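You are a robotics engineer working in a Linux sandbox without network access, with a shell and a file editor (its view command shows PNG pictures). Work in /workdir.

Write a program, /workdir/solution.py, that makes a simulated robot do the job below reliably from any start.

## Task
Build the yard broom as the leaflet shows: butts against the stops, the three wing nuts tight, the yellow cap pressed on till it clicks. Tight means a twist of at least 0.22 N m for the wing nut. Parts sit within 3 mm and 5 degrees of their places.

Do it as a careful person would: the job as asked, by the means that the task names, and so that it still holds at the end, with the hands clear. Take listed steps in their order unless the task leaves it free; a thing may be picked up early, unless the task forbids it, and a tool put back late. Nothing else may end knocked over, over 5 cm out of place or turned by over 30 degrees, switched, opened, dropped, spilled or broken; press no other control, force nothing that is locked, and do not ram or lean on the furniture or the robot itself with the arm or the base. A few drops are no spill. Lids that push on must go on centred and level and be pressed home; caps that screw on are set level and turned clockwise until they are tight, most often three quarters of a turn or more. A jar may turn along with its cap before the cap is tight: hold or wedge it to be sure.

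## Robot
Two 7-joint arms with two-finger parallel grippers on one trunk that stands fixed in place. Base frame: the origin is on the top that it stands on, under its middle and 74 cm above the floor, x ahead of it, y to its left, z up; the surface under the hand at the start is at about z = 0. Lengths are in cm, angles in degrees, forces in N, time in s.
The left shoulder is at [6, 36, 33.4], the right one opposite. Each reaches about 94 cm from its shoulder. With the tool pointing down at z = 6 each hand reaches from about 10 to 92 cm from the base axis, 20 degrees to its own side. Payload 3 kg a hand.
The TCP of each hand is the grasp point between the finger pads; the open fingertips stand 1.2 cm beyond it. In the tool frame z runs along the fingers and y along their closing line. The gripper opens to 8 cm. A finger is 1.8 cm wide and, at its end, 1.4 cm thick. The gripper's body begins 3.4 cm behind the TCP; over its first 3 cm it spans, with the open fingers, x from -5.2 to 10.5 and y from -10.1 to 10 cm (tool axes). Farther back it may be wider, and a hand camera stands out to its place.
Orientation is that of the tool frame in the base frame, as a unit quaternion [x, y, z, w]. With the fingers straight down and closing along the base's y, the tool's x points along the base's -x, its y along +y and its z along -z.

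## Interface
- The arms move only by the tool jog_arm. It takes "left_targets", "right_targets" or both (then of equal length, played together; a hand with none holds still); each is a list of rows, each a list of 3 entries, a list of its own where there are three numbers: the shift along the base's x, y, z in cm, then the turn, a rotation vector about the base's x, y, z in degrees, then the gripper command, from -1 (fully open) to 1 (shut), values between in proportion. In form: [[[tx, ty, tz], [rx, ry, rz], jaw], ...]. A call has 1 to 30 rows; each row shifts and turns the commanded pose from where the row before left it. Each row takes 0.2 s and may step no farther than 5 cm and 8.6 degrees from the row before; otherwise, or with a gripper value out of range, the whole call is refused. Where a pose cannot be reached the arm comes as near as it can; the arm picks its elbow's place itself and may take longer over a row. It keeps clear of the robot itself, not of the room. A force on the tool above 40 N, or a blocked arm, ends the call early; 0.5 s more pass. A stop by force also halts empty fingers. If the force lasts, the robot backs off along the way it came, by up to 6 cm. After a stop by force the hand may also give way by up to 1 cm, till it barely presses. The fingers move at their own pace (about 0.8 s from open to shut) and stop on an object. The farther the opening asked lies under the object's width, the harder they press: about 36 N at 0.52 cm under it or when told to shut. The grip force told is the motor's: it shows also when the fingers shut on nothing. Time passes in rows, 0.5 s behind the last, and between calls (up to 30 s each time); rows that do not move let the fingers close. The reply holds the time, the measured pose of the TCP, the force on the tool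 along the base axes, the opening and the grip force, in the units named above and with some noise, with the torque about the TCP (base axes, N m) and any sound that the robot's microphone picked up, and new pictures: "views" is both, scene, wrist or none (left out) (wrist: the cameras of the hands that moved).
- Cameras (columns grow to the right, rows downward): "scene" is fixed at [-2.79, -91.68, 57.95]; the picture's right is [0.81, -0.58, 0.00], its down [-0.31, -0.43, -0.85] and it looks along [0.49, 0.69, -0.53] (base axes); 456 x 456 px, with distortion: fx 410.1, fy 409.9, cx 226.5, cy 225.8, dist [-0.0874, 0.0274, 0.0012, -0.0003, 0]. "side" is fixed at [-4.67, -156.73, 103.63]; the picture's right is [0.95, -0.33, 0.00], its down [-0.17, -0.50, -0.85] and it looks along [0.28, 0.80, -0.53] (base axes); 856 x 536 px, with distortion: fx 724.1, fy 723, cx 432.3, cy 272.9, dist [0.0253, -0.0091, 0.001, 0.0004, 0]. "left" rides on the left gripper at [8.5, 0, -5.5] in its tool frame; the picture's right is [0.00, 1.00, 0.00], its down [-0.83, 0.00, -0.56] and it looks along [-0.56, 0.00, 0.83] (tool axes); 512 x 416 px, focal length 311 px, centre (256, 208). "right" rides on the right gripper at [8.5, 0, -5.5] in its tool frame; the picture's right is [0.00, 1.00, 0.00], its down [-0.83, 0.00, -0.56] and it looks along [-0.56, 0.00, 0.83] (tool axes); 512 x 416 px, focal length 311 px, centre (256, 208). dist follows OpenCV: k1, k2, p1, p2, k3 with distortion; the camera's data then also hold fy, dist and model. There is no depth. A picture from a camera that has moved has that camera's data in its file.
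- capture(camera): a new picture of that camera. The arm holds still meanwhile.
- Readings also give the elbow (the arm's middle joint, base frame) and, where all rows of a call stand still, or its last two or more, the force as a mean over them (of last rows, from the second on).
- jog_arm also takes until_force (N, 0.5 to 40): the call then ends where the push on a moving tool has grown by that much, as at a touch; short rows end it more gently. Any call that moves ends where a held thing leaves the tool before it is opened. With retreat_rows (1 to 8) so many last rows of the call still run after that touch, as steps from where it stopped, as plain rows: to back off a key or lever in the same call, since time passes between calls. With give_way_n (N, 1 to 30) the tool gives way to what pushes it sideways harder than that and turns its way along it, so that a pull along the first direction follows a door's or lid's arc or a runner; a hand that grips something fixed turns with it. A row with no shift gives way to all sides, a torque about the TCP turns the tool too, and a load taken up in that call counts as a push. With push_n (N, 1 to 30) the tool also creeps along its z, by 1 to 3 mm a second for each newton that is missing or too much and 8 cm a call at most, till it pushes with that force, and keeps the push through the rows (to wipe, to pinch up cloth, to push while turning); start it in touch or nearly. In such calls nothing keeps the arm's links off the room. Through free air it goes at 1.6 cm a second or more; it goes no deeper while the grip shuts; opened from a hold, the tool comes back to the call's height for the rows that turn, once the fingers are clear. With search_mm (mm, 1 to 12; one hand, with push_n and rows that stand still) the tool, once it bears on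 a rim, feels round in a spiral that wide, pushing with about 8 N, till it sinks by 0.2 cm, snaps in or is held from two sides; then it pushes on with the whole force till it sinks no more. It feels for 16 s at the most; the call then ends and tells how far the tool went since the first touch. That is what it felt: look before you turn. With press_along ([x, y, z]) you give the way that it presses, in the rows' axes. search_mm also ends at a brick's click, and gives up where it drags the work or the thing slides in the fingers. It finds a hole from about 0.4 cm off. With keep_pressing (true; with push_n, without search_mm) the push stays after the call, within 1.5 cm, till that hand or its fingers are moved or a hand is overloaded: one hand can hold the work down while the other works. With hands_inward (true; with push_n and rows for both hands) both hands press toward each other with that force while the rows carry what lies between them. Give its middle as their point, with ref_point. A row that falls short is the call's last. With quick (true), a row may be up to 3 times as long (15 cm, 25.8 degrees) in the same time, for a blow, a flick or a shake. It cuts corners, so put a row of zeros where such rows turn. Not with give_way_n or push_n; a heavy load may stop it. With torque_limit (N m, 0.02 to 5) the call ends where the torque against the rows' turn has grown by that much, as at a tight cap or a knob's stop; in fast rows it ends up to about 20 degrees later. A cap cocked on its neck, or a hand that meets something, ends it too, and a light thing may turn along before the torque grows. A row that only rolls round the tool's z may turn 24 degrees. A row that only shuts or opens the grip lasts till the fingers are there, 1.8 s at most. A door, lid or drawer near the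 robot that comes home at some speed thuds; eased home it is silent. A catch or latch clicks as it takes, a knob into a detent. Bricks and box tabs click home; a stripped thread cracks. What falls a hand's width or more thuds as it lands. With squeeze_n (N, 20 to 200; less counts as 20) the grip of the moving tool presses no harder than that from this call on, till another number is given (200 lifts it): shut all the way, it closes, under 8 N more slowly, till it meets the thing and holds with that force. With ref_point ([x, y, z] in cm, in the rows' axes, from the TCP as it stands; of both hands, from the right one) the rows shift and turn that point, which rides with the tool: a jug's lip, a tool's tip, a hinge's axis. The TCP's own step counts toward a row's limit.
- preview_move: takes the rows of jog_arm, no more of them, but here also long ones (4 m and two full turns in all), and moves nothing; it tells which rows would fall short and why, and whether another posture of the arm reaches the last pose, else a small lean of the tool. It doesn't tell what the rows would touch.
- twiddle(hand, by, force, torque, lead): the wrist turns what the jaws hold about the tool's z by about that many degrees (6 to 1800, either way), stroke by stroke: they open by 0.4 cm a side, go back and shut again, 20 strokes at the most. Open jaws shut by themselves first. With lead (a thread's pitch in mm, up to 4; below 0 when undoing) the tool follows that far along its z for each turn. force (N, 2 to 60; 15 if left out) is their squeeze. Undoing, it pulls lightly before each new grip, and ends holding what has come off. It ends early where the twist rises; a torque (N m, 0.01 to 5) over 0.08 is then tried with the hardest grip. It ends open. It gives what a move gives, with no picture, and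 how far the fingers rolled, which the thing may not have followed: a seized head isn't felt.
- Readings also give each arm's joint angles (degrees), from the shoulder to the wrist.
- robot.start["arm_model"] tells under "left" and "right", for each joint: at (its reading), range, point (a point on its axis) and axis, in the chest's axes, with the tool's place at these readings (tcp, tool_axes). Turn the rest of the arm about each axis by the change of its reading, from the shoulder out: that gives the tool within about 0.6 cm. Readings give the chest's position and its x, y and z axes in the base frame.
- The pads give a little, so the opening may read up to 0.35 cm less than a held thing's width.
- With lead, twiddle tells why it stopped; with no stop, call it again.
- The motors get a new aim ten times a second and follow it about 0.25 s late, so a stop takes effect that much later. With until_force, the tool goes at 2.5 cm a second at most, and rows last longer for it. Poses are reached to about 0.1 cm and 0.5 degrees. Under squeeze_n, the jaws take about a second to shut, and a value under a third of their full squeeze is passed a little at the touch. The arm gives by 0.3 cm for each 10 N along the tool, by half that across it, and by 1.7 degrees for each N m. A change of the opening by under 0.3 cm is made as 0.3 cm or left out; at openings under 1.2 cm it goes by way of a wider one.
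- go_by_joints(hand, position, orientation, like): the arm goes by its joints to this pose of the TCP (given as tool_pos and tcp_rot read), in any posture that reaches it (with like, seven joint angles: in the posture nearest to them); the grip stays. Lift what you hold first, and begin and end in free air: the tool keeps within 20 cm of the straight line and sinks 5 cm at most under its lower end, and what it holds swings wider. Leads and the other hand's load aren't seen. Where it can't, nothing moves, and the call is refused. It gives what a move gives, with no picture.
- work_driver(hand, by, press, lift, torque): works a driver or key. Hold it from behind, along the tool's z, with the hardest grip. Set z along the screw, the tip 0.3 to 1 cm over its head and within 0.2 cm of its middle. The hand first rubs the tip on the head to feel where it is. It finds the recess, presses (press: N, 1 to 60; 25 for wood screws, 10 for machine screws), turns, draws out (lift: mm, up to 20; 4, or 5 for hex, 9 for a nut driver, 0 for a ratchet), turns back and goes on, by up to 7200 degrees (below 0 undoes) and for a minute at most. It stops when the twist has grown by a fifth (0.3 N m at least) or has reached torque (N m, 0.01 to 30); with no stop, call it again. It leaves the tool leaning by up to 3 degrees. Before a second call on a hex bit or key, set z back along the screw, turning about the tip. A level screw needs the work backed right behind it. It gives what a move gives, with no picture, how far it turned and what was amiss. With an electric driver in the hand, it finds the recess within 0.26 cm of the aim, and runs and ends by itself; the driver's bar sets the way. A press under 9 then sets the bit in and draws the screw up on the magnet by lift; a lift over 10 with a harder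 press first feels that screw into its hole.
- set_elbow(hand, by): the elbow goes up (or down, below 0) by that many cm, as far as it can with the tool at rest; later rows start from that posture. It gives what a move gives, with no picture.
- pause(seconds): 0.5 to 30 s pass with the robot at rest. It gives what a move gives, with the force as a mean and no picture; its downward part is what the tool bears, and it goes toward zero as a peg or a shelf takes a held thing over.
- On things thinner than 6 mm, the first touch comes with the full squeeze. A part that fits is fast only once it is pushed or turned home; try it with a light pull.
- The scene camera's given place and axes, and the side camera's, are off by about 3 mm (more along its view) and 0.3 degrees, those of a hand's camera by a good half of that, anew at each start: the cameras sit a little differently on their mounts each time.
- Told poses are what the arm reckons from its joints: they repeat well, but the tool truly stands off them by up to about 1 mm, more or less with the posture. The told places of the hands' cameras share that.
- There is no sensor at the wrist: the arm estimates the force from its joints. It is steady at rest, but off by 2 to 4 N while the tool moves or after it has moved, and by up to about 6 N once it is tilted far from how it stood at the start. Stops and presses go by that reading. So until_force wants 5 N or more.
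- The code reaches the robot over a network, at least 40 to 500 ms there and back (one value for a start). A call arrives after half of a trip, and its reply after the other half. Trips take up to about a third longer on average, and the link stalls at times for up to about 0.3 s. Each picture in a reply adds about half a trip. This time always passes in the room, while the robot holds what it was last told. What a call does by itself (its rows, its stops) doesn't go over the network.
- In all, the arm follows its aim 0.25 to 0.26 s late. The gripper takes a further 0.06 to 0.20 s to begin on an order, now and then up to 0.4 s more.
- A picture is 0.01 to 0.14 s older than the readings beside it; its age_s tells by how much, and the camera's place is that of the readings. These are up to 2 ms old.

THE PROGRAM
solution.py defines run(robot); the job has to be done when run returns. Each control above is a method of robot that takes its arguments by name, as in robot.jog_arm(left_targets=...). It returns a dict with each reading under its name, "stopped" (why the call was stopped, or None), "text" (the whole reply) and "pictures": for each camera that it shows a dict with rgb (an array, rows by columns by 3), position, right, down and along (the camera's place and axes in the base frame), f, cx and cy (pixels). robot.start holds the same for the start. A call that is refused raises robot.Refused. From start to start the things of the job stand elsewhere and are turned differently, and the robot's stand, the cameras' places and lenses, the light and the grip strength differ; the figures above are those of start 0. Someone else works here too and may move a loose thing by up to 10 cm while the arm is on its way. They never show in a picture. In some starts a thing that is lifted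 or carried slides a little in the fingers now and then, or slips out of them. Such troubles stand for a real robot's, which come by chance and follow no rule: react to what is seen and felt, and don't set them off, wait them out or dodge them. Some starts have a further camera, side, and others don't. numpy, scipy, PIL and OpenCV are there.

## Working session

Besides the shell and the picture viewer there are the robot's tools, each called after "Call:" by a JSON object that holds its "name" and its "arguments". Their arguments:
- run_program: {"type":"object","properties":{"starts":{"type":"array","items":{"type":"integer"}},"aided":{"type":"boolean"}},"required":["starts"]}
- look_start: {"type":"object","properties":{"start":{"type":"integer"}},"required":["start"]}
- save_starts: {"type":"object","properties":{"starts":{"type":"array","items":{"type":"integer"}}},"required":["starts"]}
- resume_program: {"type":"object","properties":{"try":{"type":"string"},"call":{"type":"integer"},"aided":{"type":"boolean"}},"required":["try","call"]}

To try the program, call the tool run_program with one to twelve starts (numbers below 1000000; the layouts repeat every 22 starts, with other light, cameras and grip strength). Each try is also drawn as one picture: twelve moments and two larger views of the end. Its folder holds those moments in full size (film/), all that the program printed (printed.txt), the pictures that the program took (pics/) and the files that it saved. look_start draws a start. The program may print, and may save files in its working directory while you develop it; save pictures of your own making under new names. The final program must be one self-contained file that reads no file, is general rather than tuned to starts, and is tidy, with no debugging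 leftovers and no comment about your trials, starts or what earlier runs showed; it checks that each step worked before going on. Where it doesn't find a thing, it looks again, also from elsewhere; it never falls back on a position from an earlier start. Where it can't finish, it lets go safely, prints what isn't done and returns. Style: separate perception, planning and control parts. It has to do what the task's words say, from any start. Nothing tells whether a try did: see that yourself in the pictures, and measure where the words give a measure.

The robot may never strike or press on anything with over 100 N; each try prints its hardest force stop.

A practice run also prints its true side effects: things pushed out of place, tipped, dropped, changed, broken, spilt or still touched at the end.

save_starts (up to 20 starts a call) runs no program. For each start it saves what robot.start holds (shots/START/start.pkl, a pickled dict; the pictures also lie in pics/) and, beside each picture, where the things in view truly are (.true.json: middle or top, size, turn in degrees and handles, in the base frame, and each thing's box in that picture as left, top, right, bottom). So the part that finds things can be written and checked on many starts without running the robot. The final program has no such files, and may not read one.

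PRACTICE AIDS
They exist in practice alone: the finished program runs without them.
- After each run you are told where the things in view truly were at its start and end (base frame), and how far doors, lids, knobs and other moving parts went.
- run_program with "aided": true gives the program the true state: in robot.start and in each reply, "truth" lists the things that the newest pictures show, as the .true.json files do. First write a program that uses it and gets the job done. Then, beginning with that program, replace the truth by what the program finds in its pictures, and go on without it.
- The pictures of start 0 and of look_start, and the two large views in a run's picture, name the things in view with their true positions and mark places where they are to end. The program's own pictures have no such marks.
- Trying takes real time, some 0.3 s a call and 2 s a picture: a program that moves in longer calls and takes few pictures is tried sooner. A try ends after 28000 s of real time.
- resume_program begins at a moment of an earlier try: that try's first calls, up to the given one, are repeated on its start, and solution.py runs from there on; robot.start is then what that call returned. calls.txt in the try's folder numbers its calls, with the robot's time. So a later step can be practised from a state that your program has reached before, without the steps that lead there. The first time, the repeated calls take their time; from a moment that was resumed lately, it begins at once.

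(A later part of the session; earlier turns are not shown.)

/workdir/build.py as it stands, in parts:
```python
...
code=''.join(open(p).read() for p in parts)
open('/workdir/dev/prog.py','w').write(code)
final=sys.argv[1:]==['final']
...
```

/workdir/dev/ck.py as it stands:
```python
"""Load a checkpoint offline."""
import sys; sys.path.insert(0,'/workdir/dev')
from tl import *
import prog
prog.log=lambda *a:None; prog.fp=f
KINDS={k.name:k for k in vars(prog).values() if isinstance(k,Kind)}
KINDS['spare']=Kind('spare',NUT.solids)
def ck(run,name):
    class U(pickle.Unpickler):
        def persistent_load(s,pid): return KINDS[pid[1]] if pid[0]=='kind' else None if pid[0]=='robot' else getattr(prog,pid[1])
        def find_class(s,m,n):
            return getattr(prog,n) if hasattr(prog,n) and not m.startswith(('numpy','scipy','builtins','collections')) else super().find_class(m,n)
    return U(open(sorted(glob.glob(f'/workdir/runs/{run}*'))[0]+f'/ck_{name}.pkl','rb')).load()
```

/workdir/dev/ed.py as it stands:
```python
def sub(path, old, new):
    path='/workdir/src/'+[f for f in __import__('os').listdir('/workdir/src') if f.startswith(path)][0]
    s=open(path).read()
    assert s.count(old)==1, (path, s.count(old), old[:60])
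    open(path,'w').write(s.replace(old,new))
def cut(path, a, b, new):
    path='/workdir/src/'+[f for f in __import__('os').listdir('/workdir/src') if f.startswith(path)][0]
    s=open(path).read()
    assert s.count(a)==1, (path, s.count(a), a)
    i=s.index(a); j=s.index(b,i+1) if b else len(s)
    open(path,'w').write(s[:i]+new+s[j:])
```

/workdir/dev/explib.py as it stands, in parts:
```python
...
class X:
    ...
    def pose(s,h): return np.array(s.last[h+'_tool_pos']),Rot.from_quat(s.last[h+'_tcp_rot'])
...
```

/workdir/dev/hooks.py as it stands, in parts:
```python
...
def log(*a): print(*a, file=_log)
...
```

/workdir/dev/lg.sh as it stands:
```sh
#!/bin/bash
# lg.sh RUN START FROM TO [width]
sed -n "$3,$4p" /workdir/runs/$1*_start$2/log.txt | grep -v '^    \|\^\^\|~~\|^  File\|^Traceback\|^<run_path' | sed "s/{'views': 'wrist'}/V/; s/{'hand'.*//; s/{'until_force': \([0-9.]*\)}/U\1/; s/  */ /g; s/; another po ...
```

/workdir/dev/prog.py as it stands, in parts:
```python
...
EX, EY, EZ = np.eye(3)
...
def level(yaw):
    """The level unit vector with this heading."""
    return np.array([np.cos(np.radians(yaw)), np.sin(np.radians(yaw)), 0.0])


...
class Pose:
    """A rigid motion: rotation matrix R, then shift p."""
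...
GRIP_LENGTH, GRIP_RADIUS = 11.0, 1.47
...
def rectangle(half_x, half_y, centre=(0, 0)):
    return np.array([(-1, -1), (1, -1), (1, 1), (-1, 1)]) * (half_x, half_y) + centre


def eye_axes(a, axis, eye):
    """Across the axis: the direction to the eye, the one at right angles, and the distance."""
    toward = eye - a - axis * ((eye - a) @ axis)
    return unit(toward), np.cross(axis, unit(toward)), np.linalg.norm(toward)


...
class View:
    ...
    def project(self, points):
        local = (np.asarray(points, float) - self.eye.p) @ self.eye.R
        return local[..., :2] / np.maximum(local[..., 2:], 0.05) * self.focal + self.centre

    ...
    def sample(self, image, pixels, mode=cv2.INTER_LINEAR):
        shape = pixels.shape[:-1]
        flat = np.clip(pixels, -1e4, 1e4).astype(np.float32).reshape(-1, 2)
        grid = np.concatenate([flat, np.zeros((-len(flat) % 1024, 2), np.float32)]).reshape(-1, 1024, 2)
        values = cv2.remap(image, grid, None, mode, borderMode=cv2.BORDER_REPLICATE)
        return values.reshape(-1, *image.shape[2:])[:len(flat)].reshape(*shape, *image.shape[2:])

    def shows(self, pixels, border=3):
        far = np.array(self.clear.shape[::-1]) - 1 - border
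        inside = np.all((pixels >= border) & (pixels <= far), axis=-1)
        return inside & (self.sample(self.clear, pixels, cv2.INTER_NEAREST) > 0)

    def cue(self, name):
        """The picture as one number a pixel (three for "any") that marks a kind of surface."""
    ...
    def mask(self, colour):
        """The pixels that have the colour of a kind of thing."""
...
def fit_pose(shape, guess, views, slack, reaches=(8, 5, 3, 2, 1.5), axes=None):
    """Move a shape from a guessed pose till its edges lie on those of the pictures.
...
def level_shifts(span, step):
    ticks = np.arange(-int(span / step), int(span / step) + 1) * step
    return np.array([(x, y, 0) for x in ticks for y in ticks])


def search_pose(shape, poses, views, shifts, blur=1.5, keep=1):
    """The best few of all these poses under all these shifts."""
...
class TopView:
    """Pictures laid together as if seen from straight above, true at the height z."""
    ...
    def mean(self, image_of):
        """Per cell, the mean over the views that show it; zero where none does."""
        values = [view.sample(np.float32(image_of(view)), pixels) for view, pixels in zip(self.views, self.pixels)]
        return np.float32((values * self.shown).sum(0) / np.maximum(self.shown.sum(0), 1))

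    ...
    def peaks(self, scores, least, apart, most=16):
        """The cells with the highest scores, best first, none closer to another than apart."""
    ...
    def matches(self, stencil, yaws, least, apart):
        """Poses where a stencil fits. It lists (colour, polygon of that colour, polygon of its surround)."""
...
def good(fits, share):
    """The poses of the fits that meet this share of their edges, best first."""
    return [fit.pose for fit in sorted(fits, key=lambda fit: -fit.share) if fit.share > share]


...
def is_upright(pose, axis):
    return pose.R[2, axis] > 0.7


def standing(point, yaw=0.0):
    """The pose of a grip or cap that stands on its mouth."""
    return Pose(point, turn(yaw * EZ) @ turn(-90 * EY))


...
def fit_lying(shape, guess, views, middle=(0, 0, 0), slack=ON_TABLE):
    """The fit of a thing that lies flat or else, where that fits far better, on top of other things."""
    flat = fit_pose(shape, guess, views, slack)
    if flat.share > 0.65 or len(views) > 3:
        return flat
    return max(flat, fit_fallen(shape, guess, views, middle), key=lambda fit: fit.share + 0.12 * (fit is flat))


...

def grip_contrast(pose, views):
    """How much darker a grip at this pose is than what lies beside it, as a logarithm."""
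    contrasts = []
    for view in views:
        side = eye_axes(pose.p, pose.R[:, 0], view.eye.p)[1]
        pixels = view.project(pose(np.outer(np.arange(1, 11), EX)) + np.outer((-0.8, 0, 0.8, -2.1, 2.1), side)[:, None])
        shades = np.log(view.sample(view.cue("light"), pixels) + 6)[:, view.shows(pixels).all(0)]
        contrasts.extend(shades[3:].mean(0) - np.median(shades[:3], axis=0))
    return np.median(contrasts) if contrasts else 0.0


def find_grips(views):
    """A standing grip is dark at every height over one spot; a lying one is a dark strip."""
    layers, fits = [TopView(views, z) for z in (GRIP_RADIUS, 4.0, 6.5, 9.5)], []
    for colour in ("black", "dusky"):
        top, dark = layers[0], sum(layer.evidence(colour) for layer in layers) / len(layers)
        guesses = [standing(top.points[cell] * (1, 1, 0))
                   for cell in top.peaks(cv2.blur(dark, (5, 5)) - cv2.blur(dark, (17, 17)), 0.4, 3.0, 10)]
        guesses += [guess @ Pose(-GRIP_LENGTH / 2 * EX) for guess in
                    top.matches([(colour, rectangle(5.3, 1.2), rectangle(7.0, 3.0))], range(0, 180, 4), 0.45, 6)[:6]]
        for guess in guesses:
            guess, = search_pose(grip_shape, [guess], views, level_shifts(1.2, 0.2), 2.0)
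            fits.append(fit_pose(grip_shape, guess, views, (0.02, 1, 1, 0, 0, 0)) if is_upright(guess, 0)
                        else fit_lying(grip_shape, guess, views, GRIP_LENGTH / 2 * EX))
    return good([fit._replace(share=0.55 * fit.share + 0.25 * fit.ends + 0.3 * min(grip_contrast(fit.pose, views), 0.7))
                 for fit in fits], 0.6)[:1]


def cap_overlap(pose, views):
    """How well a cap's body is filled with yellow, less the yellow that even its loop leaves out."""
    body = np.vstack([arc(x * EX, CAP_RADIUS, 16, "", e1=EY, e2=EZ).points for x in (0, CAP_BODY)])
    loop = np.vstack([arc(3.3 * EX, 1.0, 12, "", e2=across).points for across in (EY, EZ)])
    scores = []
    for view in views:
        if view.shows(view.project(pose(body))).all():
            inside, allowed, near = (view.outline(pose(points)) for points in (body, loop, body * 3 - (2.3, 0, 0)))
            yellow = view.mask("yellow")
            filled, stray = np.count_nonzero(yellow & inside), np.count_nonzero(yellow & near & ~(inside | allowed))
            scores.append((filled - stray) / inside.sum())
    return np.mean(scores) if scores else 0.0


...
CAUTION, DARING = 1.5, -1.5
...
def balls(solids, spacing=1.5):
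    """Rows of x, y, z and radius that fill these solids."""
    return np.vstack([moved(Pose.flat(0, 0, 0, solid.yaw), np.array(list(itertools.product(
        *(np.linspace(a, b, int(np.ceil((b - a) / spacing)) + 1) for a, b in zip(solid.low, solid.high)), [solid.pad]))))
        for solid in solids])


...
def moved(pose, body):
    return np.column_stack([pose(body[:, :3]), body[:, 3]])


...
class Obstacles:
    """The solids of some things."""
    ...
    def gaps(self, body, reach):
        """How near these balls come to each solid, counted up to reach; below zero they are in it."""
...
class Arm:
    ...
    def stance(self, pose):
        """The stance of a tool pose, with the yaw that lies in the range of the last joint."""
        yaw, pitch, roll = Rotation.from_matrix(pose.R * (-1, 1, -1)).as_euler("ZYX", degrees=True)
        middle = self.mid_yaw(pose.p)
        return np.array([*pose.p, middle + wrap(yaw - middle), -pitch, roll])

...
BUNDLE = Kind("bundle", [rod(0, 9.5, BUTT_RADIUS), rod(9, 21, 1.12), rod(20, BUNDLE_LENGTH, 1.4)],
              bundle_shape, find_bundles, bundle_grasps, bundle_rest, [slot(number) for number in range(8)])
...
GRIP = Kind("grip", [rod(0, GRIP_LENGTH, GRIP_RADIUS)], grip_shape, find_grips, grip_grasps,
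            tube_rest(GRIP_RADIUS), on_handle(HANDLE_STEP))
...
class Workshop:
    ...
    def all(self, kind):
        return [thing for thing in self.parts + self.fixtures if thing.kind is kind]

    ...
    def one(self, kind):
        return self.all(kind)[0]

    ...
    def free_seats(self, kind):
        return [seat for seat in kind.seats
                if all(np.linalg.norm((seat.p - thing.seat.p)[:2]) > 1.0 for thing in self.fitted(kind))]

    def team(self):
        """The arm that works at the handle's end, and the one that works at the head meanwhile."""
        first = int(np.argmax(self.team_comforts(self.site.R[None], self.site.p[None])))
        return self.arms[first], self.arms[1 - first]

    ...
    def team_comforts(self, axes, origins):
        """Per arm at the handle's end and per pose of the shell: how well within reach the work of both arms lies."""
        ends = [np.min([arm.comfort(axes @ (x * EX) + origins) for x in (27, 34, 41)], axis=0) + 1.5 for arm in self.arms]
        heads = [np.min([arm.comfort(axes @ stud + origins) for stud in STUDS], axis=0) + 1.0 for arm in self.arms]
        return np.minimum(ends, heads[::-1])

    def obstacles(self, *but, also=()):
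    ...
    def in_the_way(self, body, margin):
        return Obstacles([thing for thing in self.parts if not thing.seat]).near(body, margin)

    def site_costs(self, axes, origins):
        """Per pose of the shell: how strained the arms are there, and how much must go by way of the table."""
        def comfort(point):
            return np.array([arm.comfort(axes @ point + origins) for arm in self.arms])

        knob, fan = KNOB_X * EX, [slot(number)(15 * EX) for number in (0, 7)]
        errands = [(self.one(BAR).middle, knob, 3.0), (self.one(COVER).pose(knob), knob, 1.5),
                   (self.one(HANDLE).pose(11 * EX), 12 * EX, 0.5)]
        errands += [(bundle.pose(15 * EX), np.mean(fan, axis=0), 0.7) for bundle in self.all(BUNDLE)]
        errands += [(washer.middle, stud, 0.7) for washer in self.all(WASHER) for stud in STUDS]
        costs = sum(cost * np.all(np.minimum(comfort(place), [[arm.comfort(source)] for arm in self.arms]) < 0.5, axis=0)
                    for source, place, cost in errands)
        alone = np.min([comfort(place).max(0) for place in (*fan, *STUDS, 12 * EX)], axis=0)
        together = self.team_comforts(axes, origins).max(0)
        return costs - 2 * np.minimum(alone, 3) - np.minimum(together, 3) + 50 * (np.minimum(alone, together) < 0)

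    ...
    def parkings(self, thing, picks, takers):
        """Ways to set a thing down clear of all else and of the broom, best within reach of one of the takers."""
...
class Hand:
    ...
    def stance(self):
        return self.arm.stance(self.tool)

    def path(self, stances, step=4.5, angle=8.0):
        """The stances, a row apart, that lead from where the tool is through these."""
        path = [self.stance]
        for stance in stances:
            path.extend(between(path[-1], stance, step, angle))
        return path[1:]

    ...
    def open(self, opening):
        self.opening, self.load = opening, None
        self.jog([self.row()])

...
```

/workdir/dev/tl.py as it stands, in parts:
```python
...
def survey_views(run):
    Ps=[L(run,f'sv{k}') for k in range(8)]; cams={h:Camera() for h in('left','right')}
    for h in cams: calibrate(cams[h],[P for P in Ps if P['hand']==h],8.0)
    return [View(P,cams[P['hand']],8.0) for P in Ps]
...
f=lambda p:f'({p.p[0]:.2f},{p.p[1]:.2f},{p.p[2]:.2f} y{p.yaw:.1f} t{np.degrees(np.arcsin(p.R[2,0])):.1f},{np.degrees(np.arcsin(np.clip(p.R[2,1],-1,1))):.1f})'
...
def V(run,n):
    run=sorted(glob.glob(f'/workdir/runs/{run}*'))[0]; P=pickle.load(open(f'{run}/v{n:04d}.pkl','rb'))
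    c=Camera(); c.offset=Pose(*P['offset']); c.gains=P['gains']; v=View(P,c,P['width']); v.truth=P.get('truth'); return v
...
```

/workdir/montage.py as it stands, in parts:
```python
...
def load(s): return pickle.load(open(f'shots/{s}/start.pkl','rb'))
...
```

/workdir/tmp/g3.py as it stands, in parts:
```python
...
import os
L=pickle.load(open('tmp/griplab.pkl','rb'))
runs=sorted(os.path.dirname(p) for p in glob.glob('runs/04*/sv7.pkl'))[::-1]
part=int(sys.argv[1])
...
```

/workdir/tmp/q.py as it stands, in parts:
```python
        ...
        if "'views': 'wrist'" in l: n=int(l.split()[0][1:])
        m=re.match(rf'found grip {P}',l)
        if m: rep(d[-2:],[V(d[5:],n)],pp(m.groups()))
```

```bash
cd /workdir && cat > tmp/e2.py <<'EOF'
import sys; sys.path.insert(0,'/workdir/dev')
from ed import *
cut('p30','def grip_contrast','def cap_overlap','''def grip_contrast(pose, views):
    """How much darker a grip at this pose is than what lies beside it, as a logarithm. Beside wood, even the table is dark."""
    contrasts = []
    for view in views:
        side = eye_axes(pose.p, pose.R[:, 0], view.eye.p)[1]
        pixels = view.project(pose(np.outer(np.arange(1, 11), EX)) + np.outer((-0.8, 0, 0.8, -2.1, 2.1), side)[:, None])
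        pixels = pixels[:, view.shows(pixels).all(0)]
        if pixels.size:
            shades, wood = np.log(view.sample(view.cue("light"), pixels) + 6), view.sample(view.mask("warm"), pixels[3:])
            contrasts.extend((shades[3:] - 0.6 * wood).mean(0) - np.median(shades[:3], axis=0))
    return np.median(contrasts) if contrasts else 0.0


def darkness(view):
    shade = np.log(view.cue("light") + 6)
    return np.clip(np.percentile(shade, 70) - shade, 0, 1.6)


def find_grips(views):
    """A standing grip is dark at every height over one spot; a lying one is a dark strip."""
    layers, fits = [TopView(views, z) for z in (GRIP_RADIUS, 4.0, 6.5, 9.5)], []
    top, dark = layers[0], np.min([layer.mean(darkness) for layer in layers], axis=0)
    guesses = [standing(top.points[cell] * (1, 1, 0))
               for cell in top.peaks(cv2.blur(dark, (5, 5)) - cv2.blur(dark, (17, 17)), 0.2, 3.0, 8)]
    for colour in ("black", "dusky"):
        guesses += [guess @ Pose(-GRIP_LENGTH / 2 * EX) for guess in
                    top.matches([(colour, rectangle(5.3, 1.2), rectangle(7.0, 3.0))], range(0, 180, 4), 0.45, 6)[:6]]
    for guess in guesses:
        guess, = search_pose(grip_shape, [guess], views, level_shifts(1.2, 0.2), 2.0)
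        fits.append(fit_pose(grip_shape, guess, views, (0.02, 1, 1, 0, 0, 0)) if is_upright(guess, 0)
                    else fit_lying(grip_shape, guess, views, GRIP_LENGTH / 2 * EX))
    return good([fit._replace(share=0.55 * fit.share + 0.25 * fit.ends + 0.3 * min(grip_contrast(fit.pose, views), 0.7))
                 for fit in fits], 0.6)[:1]


''')
EOF
python3 tmp/e2.py; python3 build.py; cat > tmp/g4.py <<'EOF'
import sys; sys.path.insert(0,'/workdir/dev')
from tl import *
import os,re
L=pickle.load(open('tmp/griplab.pkl','rb'))
part=int(sys.argv[1]); _good=prog.good; last=[]
def spy(fits,share):
    last[:]=fits; return _good(fits,share)
prog.good=spy
def rep(name,views,mid,up=None):
    find_grips(views)
    tr=[x.share for x in last if np.linalg.norm((x.pose(5.5*EX)-mid)[:2])<1.5 and (up is None or is_upright(x.pose,0)==up)]
    fa=[x.share for x in last if np.linalg.norm((x.pose(5.5*EX)-mid)[:2])>=1.5]
    return max(tr,default=0),max(fa,default=0)
out=[]
for r in sorted(os.path.dirname(p) for p in glob.glob('runs/04*/sv7.pkl'))[::-1][part:36:2]:
    a=rep(r,survey_views(r[5:]),L[int(r.split('start')[1])%22],True); out.append('%s %.2f/%.2f'%(r[5:],*a))
print('; '.join(out)); out=[]
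# close views: every 'found grip' and 'refit grip' with its view
cases=[]
for lg in sorted(glob.glob('runs/04[3-8]*/log.txt')):
    n=None
    for l in open(lg):
        m=re.match(r'\s+#(\d+) .*views',l)
        if m: n=int(m.group(1))
        m=re.match(r'found grip \(([-\d.]+),([-\d.]+),([-\d.]+) y([-\d.]+) t([-\d.]+)',l)
        if m: cases.append((lg.split('/')[1],n,[float(x) for x in m.groups()]))
for r,n,(x,y,z,yaw,t) in cases[part::2]:
    mid=np.array([x,y,z])+(0 if t>45 else 5.5*level(yaw))
    try: a=rep(r,[V(r,n)],mid); out.append('%s:%d%s %.2f/%.2f'%(r,n,'U'*(t>45),*a))
    except FileNotFoundError: pass
print('; '.join(out))
EOF
(python3 tmp/g4.py 0 > tmp/o0.txt & python3 tmp/g4.py 1 > tmp/o1.txt; wait); cat tmp/o0.txt tmp/o1.txt
```

```text
048_start99 0.99/0.49; 048_start97 0.89/0.71; 048_start93 0.85/0.60; 048_start118 0.75/0.44; 048_start104 0.77/0.39; 048_start101 0.89/0.54; 047_start96 0.93/0.52; 047_start89 0.80/0.34; 047_start79 0.80/0.64; 047_start77 0.84/0.56; 047_start75 0.94/0.51; 047_start71 0.88/0.41; 046_start1 0.96/0.50; 045_start1 0.89/0.44; 044_start91 1.01/0.56; 044_start86 0.90/0.42; 044_start84 0.96/0.45; 044_start82 0.94/0.42
043_start60:663 0.83/0.61; 044_start67:65 0.87/0.60; 048_start114:218 0.57/0.51
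048_start98 0.98/0.54; 048_start94 0.65/0.42; 048_start90 1.01/0.62; 048_start114 0.90/0.55; 048_start103 0.83/0.45; 048_start100 0.79/0.64; 047_start92 0.74/0.34; 047_start88 0.85/0.37; 047_start78 0.82/0.40; 047_start76 1.01/0.53; 047_start72 0.76/0.44; 047_start68 1.01/0.48; 045_start4 0.89/0.46; 044_start95 0.95/0.39; 044_start87 0.85/0.38; 044_start85 0.98/0.42; 044_start83 0.96/0.39; 044_start81 0.79/0.52
043_start74:654 0.77/0.39; 048_start100:397U 0.92/0.47
```

```bash
cd /workdir && cat > tmp/g5.py <<'EOF'
import sys; sys.path.insert(0,'/workdir/dev')
from tl import *
_good=prog.good; last=[]
def spy(fits,share):
    last[:]=fits; return _good(fits,share)
prog.good=spy
for r in ('048_start97','048_start93','047_start79','048_start94','048_start90','048_start100',('043_start60',663),('044_start67',65)):
    vs=survey_views(r) if isinstance(r,str) else [V(*r)]
    find_grips(vs); print(r,[(f(x.pose),round(float(x.share),2),round(float(x.ends),2)) for x in sorted(last,key=lambda x:-x.share)[:4] if x.share>0.55])
EOF
python3 tmp/g5.py; cat > tmp/a3.py <<'EOF'
import sys; sys.path.insert(0,'/workdir/dev')
from ck import *
j=ck('048_start100','fail'); s=j.shop; g=s.one(GRIP); s.caution=DARING
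picks=s.picks(g,g.pose); print(len(picks),[(a.side,round(a.stance(g.pose@x.tool)[3]),x.cost) for a,x in picks])
ways=list(itertools.islice(s.parkings(g,picks,s.arms),30)); print(len(ways),[w.target.p[:2] for w in ways[:10]])
body=balls(BUNDLE.solids)
for seat in s.free_seats(BUNDLE): print([(t.kind.name) for t in s.in_the_way(moved(s.site@seat,body),2.0)], Obstacles([g]).gaps(moved(s.site@seat,body),9))
for p in range(1,7):
    try:
        s=ck('048_start100',f'p{p}').shop; g=s.one(GRIP); s.caution=DARING; picks=s.picks(g,g.pose); print(p,len(picks),len(list(itertools.islice(s.parkings(g,picks,s.arms),30))))
    except FileNotFoundError: pass
EOF
python3 tmp/a3.py; sed -n 97,130p runs/048_start100/log.txt | cut -c1-50 | tr '\n' ';' | tr -s ' '
```

```text
048_start97 [('(58.36,13.81,0.00 y0.0 t90.0,0.0)', 0.89, 0.65), ('(79.94,44.26,-0.00 y0.0 t90.0,0.0)', 0.71, 0.65), ('(79.87,44.27,0.00 y0.0 t90.0,0.0)', 0.71, 0.65)]
048_start93 [('(43.50,24.35,0.00 y0.0 t90.0,0.0)', 0.85, 0.66), ('(79.77,24.41,-0.00 y0.0 t90.0,0.0)', 0.6, 0.58), ('(79.79,24.43,-0.00 y0.0 t90.0,0.0)', 0.59, 0.58)]
047_start79 [('(36.89,36.01,0.00 y0.0 t90.0,0.0)', 0.8, 0.72), ('(79.47,42.45,0.00 y0.0 t90.0,0.0)', 0.64, 0.54), ('(76.48,41.47,1.47 y9.7 t0.0,0.0)', 0.56, 0.43), ('(76.48,41.47,1.47 y9.7 t0.0,0.0)', 0.56, 0.43)]
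048_start94 [('(27.86,-18.17,-0.00 y0.0 t90.0,0.0)', 0.65, 0.3)]
048_start90 [('(69.31,-12.16,0.00 y0.0 t90.0,0.0)', 1.01, 1.0), ('(78.91,-12.25,1.47 y179.1 t0.0,0.0)', 0.62, 0.41), ('(78.91,-12.25,1.47 y179.1 t0.0,0.0)', 0.62, 0.41)]
048_start100 [('(6.11,-15.21,0.00 y0.0 t90.0,0.0)', 0.79, 0.69), ('(79.41,6.65,-0.00 y0.0 t90.0,0.0)', 0.64, 0.6)]
('043_start60', 663) [('(36.08,64.61,1.47 y-11.3 t0.0,0.0)', 0.83, 1.0), ('(36.56,64.54,0.00 y0.0 t90.0,0.0)', 0.61, 0.25)]
('044_start67', 65) [('(19.25,62.81,1.47 y55.9 t0.0,0.0)', 0.87, 0.75), ('(19.25,62.81,1.47 y55.9 t0.0,0.0)', 0.87, 0.75), ('(49.19,79.19,-0.00 y0.0 t90.0,0.0)', 0.6, 0.5), ('(21.19,65.68,-0.00 y0.0 t90.0,0.0)', 0.55, 0.3)]
11 [('left', -285, 30), ('left', -255, 30), ('left', -240, 30), ('left', -225, 30), ('left', -210, 30), ('left', -195, 30), ('left', -120, 30), ('left', -105, 30), ('left', -45, 30), ('left', -30, 30), ('left', -15, 30)]
0 []
['grip'] [-0.292]
['grip'] [0.289]
['bundle', 'cap'] [9.]
1 13 30
2 13 30
3 13 30
4 13 0
5 13 0
6 13 0
; shell right IN; bundle right IN; grip left [68. 24.]; grip right [ 42. -16.]; bundle right IN; handle right [ 58. -34.]; bundle left IN; bundle right IN; bundle right IN; bundle right IN; bundle left [ 44. -38.]; bundle right IN; cap right [63.93 19.93]; bundle right [ 40. -44.]; bundle right IN; clamp bar right IN; handle right IN; cover left IN; washer right IN; washer right IN; washer left IN; wing nut right [ 44.32 -28.11]; wing nut right IN; wing nut right [ 50. -24.]; wing nut left [34.34 26. ]; wing nut right IN; wing nut right [ 56. -18.]; wing nut right [ 54.22 -23.75]; wing nut right IN; grip left IN; cap left IN;site (35.00,8.00,0.00 y50.0 t0.0,0.0) -5.0 1.6; shell left IN;
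```

```bash
cd /workdir && cat tmp/p4.py; grep -h "^site\|SLID" runs/048_start98/log.txt; for s in 93 104 118; do echo "== $s"; for n in $(grep -n "^TROUBLE the .* no clear way\|^TROUBLE the fingers missed\|^TROUBLE the grip is not" runs/048_start$s/log.txt | cut -d: -f1 | head -3); do bash dev/lg.sh 048 $s $((n-5)) $n 170; sed -n "$n,$((n+30))p" runs/048_start$s/log.txt | grep "^  File" | awk '{printf "%s ", $NF}'; echo; done; done
```

```text
import sys; sys.path.insert(0,'/workdir/tmp')
from p2 import *
prog.log=lambda *a:None
for s in sys.argv[1:]:
    w=shop(int(s),sorted(glob.glob(f'/workdir/runs/04?_start{s}/shop.pkl'))[-1]); t=time.time(); print('start',s,'layout',int(s)%22,'roomy',len(w.roomy_sites()[0]),end=' ')
    try: w.choose_site(); print('  ->',prog.fp(w.site),'cost',round(w.rehearse(w.site),1),'site',w.site_costs(w.site.R[None],w.site.p[None]).round(1),round(time.time()-t),flush=True)
    except Trouble as e: print('  FAIL',e,round(time.time()-t),flush=True)
site (35.00,-6.00,0.00 y98.0 t0.0,0.0) 9.6 16.8
site (39.00,-12.00,0.00 y102.0 t0.0,0.0) 9.6 the handle cannot be moved
site (38.00,-8.00,0.00 y102.0 t0.0,0.0) 9.9 18.3
FORCED SLIDE cover (35.35,-6.97,0.00 y98.2 t0.0,0.0) (33.31,-4.72,0.00 y100.0 t0.0,0.0) True
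SLID (33.28,-4.76,0.00 y99.9 t0.0,0.0) (33.31,-4.72,0.00 y100.0 t0.0,0.0)
== 93
 #159 preview ['right'] ["row 6 (row 6: meet the robot's body; short by 1.2 cm and 0.0 degrees;AP)"]
 #160 preview ['right'] ["row 6 (row 6: meet the robot's body; short by 1.2 cm and 0.0 degrees;AP)"]
 #161 preview ['right'] ["row 6 (row 6: meet the robot's body; short by 1.2 cm and 0.0 degrees;AP)"]
 #162 preview ['right'] ["row 7 (row 7: meet the robot's body; short by 1.2 cm and 0.0 degrees;AP)"]
 #163 preview ['right'] ["row 7 (row 7: meet the robot's body; short by 1.2 cm and 0.0 degrees;AP)"]
TROUBLE the right hand has no clear way
work limited advance transfer take seize reach_for bring travel 
 #380 preview ['left'] ['row 8 (row 8: joint 4 at its end (1 is at the shoulder); short by 5.1 cm and 0.0 degrees;AP)']
 #381 preview ['left'] ['row 8 (row 8: joint 4 at its end (1 is at the shoulder); short by 5.4 cm and 0.0 degrees;AP)']
 #382 preview ['left'] ['row 8 (row 8: joint 4 at its end (1 is at the shoulder); short by 5.3 cm and 0.0 degrees;AP)']
 #383 preview ['left'] ['row 8 (row 8: joint 4 at its end (1 is at the shoulder); short by 5.1 cm and 0.0 degrees;AP)']
 #384 preview ['left'] ['row 8 (row 8: joint 4 at its end (1 is at the shoulder); short by 5.3 cm and 0.0 degrees;AP)']
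TROUBLE the left hand has no clear way
work limited advance lay_bundle take seize reach_for bring travel 
== 104
refit wing nut (50.33,38.10,1.50 y109.7 t-0.0,90.0) -> (50.43,38.17,1.50 y112.9 t-0.0,90.0) 0.66 0.79
 #583 1057.1 L2 [54.01 39.48 4.66] [ 22.8 -39.9 0.2] F[-1. 1.9 0. ] Mz-0.08 w4.65 e-3 
 #584 1059.7 L9 [52.26 38.69 2.45] [ 22.7 -39.9 0. ] F[-0.2 2.7 -1.2] Mz-0.02 w4.65 e-3 U8.0 
 #585 1061.0 L1 [52.26 38.7 2.45] [ 22.8 -39.9 0.2] F[-0.3 2.7 -1.2] Mz-0.02 w0.0 e-3 
width 0.0 expected 3.4
TROUBLE the fingers missed the wing nut
work limited advance transfer take seize fail_at 
NEXT wing nut left aside [61.64 5.24 1.52 63.63 20. -0. ] [ 20.15 11.56 2.18 -71.37 -48. -0. ] (20.11,11.68,0.30 y-161.4 t-0.0,22.0)
 #716 1313.8 L5 [60.54 2.96 8.04] [63.5 20. 0.1] F[ 1.1 0.7 -0.7] Mz0.08 w4.56 e-4 
 #718 1318.9 L18 [65.35 0.7 8.85] [-56.5 -19.8 -0.2] F[-2.8 -0.1 -2.6] Mz-0.11 w7.97 e3 
 #719 1319.8 L1 [65.35 0.7 8.86] [-56.4 -19.6 -0.2] F[-2.8 -0.1 -2.6] Mz-0.11 w7.97 e3 V 
refit wing nut (62.39,6.75,0.70 y-26.4 t-0.0,90.0) -> (62.38,6.84,0.70 y-23.7 t-0.0,90.0) 0.83 0.88
TROUBLE the left hand has no clear way
work limited advance transfer take seize reach_for travel 
 #1143 2148.2 R1 [40.2 21.21 4.64] [-179.9 -0. -0.3] F[ 0. 0.8 -0.5] Mz-0.03 w1.98 e-4 
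width 1.98 expected 2.0
 #1145 2151.8 L10 [40.1 52.11 8.77] [90.3 0.2 0.1] F[-1.6 1.8 -0.8] Mz-0.07 w4.59 e-0 
 #1146 2152.7 L1 [40.1 52.12 8.78] [90.3 0.2 -0. ] F[-1.5 1.6 -0.7] Mz-0.07 w4.59 e-0 V 
refit grip (40.10,46.28,1.65 y90.4 t0.0,0.0) -> (39.95,46.69,1.65 y91.0 t0.0,0.0) 0.43 0.11
TROUBLE the grip is not where it was
work limited advance finish straighten hold_broom seize reach_for confirm 
== 118
 #568 preview ['right'] ['row 8, 9 (row 8: meet the other arm; short by 24.3 cm and 0.0 degrees;AP)']
 #569 preview ['right'] ['row 8, 9 (row 8: meet the other arm; short by 24.3 cm and 0.0 degrees;AP)']
 #570 preview ['right'] ['row 8, 9 (row 8: meet the other arm; short by 24.2 cm and 0.0 degrees;AP)']
 #571 preview ['right'] ['row 8, 9 (row 8: meet the other arm; short by 24.3 cm and 0.0 degrees;AP)']
 #572 preview ['right'] ['row 8, 9 (row 8: meet the other arm; short by 24.2 cm and 0.0 degrees;AP)']
TROUBLE the right hand has no clear way
work limited advance fit_nut start_on_stud take seize reach_for bring travel 
 #580 preview ['right'] ['row 8, 9 (row 8: meet the other arm; short by 24.3 cm and 0.0 degrees;AP)']
 #581 preview ['right'] ['row 8, 9 (row 8: meet the other arm; short by 24.3 cm and 0.0 degrees;AP)']
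 #582 preview ['right'] ['row 8, 9 (row 8: meet the other arm; short by 24.3 cm and 0.0 degrees;AP)']
 #583 preview ['right'] ['row 8, 9 (row 8: meet the other arm; short by 24.4 cm and 0.0 degrees;AP)']
 #584 preview ['right'] ['row 8, 9 (row 8: meet the other arm; short by 24.3 cm and 0.0 degrees;AP)']
TROUBLE the right hand has no clear way
work limited advance fit_nut start_on_stud take seize reach_for bring travel 
```

```bash
cd /workdir && cat tmp/p2.py | head -30; cat > tmp/e3.py <<'EOF'
import sys; sys.path.insert(0,'/workdir/dev')
from ed import *
sub('p40','''        """The arm that works at the handle's end, and the one that works at the head meanwhile."""
        first = int(np.argmax(self.team_comforts(self.site.R[None], self.site.p[None])))
''','''        """The arm to whose side the handle points, which works at its end, and the one that works at the head meanwhile."""
        first = int(self.site.R[1, 0] < 0)
''')
sub('p40','''        """Per arm at the handle's end and per pose of the shell: how well within reach the work of both arms lies."""''',
'''        """Per pose of the shell: how well within reach the work of both arms lies."""''')
sub('p40','''        return np.minimum(ends, heads[::-1])
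''','''        return np.choose(axes[:, 1, 0] < 0, np.minimum(ends, heads[::-1]))
''')
sub('p40','''self.team_comforts(axes, origins).max(0)''','''self.team_comforts(axes, origins)''')
EOF
python3 tmp/e3.py; python3 build.py; for r in runs/04[0-8]_start{32,54,76,98,10}; do [ -f $r/log.txt ] && (echo $r; grep "^site" $r/log.txt | head -3); done; python3 tmp/p4.py 98
```

```text
import sys; sys.path.insert(0,'/workdir/dev')
from tl import *
buf=[]
def log(*a):
    if a[0]=='   ': buf.append(a[1][:4]+a[2][0].upper()+('' if isinstance(a[3],str) else '>%.0f,%.0f'%tuple(a[3])))
    else:
        t=' '.join(b for b in buf if '>' in b or VERB>400); print('  ',*a,'|',t[-VERB:],flush=True); buf.clear()
prog.log=log; prog.fp=lambda p:f'({p.p[0]:.0f},{p.p[1]:.0f},{p.yaw:.0f})'
import os
VERB=int(os.environ.get('VERB',150))
KINDS={k.name:k for k in vars(prog).values() if isinstance(k,Kind)}
S0=pickle.load(open('/workdir/shots/0/start.pkl','rb'))
EXTRA={12:[lying_nut((60.5,10,0),40),Pose.flat(50.3,-3,.8,0)],15:[Pose((43.31,27.72,.7),lying_nut((0,0,0),139.7-90).R)]}
def shop(s,run=None):
    d=run or sorted(glob.glob(f'/workdir/runs/02[234]_start{s}/shop.pkl'))[-1]
    parts,fx=pickle.load(open(d,'rb'))
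    w=Workshop([Arm(h,S0['arm_model'][h],S0['chest position']) for h in('left','right')])
    w.parts=[Thing(KINDS[n],Pose(p,R)) for n,p,R in parts]; w.fixtures=[Thing(KINDS[n],Pose(p,R)) for n,p,R in fx]
    wall=w.all(WALL)[-1].pose.p[1]
    for arm,other in zip(w.arms,w.arms[::-1]):
        arm.wall=wall; arm.parking=w.parking_stance(arm); w.barriers[other]=arm.barrier(arm.parking)
    if not run:
        if s==18: w.parts=[t for t in w.parts if not(t.kind is NUT and t.pose.p[0]<25)]+[Thing(NUT,Pose((61.46,47.02,.7),lying_nut((0,0,0),-44.5+90).R))]
        if s==13: [t for t in w.all(NUT) if abs(t.pose.p[1]-24.6)<.5][0].pose.p[2]=1.5
        w.parts+=[Thing(NUT,p) for p in EXTRA.get(s,[])]
    return w
def plan(s):
    w=shop(s); t=time.time(); print('start',s,'tray',prog.fp(w.one(TRAY).pose))
    try: w.choose_site()
    except Trouble as e: print('  FAIL',e,round(time.time()-t)); return
runs/042_start54
site (39.00,-12.00,0.00 y102.0 t0.0,0.0) 8.5 the handle cannot be moved
site (36.00,-8.00,0.00 y98.0 t0.0,0.0) 10.7 18.5
runs/047_start76
site (35.00,-6.00,0.00 y98.0 t0.0,0.0) 9.6 16.8
site (38.00,-10.00,0.00 y102.0 t0.0,0.0) 9.8 18.2
runs/048_start98
site (35.00,-6.00,0.00 y98.0 t0.0,0.0) 9.6 16.8
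site (39.00,-12.00,0.00 y102.0 t0.0,0.0) 9.6 the handle cannot be moved
site (38.00,-8.00,0.00 y102.0 t0.0,0.0) 9.9 18.3
start 98 layout 10 roomy 100   FAIL there is no room to build the broom 2
```

```bash
cd /workdir; ls; wc -l src/*.py; cat dev/ed.py; cat tmp/p4.py
```

```text
build.py
dev
montage.py
pics
runs
shots
solution.py
src
src_043
src_044
src_047
start0
t1.py
tmp
truths.py
    95 src/p00_head.py
   215 src/p10_shapes.py
   240 src/p20_view.py
   440 src/p30_find.py
  1052 src/p40_plan.py
   160 src/p50_control.py
   352 src/p60_handle.py
   529 src/p70_job.py
  3083 total
def sub(path, old, new):
    path='/workdir/src/'+[f for f in __import__('os').listdir('/workdir/src') if f.startswith(path)][0]
    s=open(path).read()
    assert s.count(old)==1, (path, s.count(old), old[:60])
    open(path,'w').write(s.replace(old,new))
def cut(path, a, b, new):
    path='/workdir/src/'+[f for f in __import__('os').listdir('/workdir/src') if f.startswith(path)][0]
    s=open(path).read()
    assert s.count(a)==1, (path, s.count(a), a)
    i=s.index(a); j=s.index(b,i+1) if b else len(s)
    open(path,'w').write(s[:i]+new+s[j:])
import sys; sys.path.insert(0,'/workdir/tmp')
from p2 import *
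prog.log=lambda *a:None
for s in sys.argv[1:]:
    w=shop(int(s),sorted(glob.glob(f'/workdir/runs/04?_start{s}/shop.pkl'))[-1]); t=time.time(); print('start',s,'layout',int(s)%22,'roomy',len(w.roomy_sites()[0]),end=' ')
    try: w.choose_site(); print('  ->',prog.fp(w.site),'cost',round(w.rehearse(w.site),1),'site',w.site_costs(w.site.R[None],w.site.p[None]).round(1),round(time.time()-t),flush=True)
    except Trouble as e: print('  FAIL',e,round(time.time()-t),flush=True)
```

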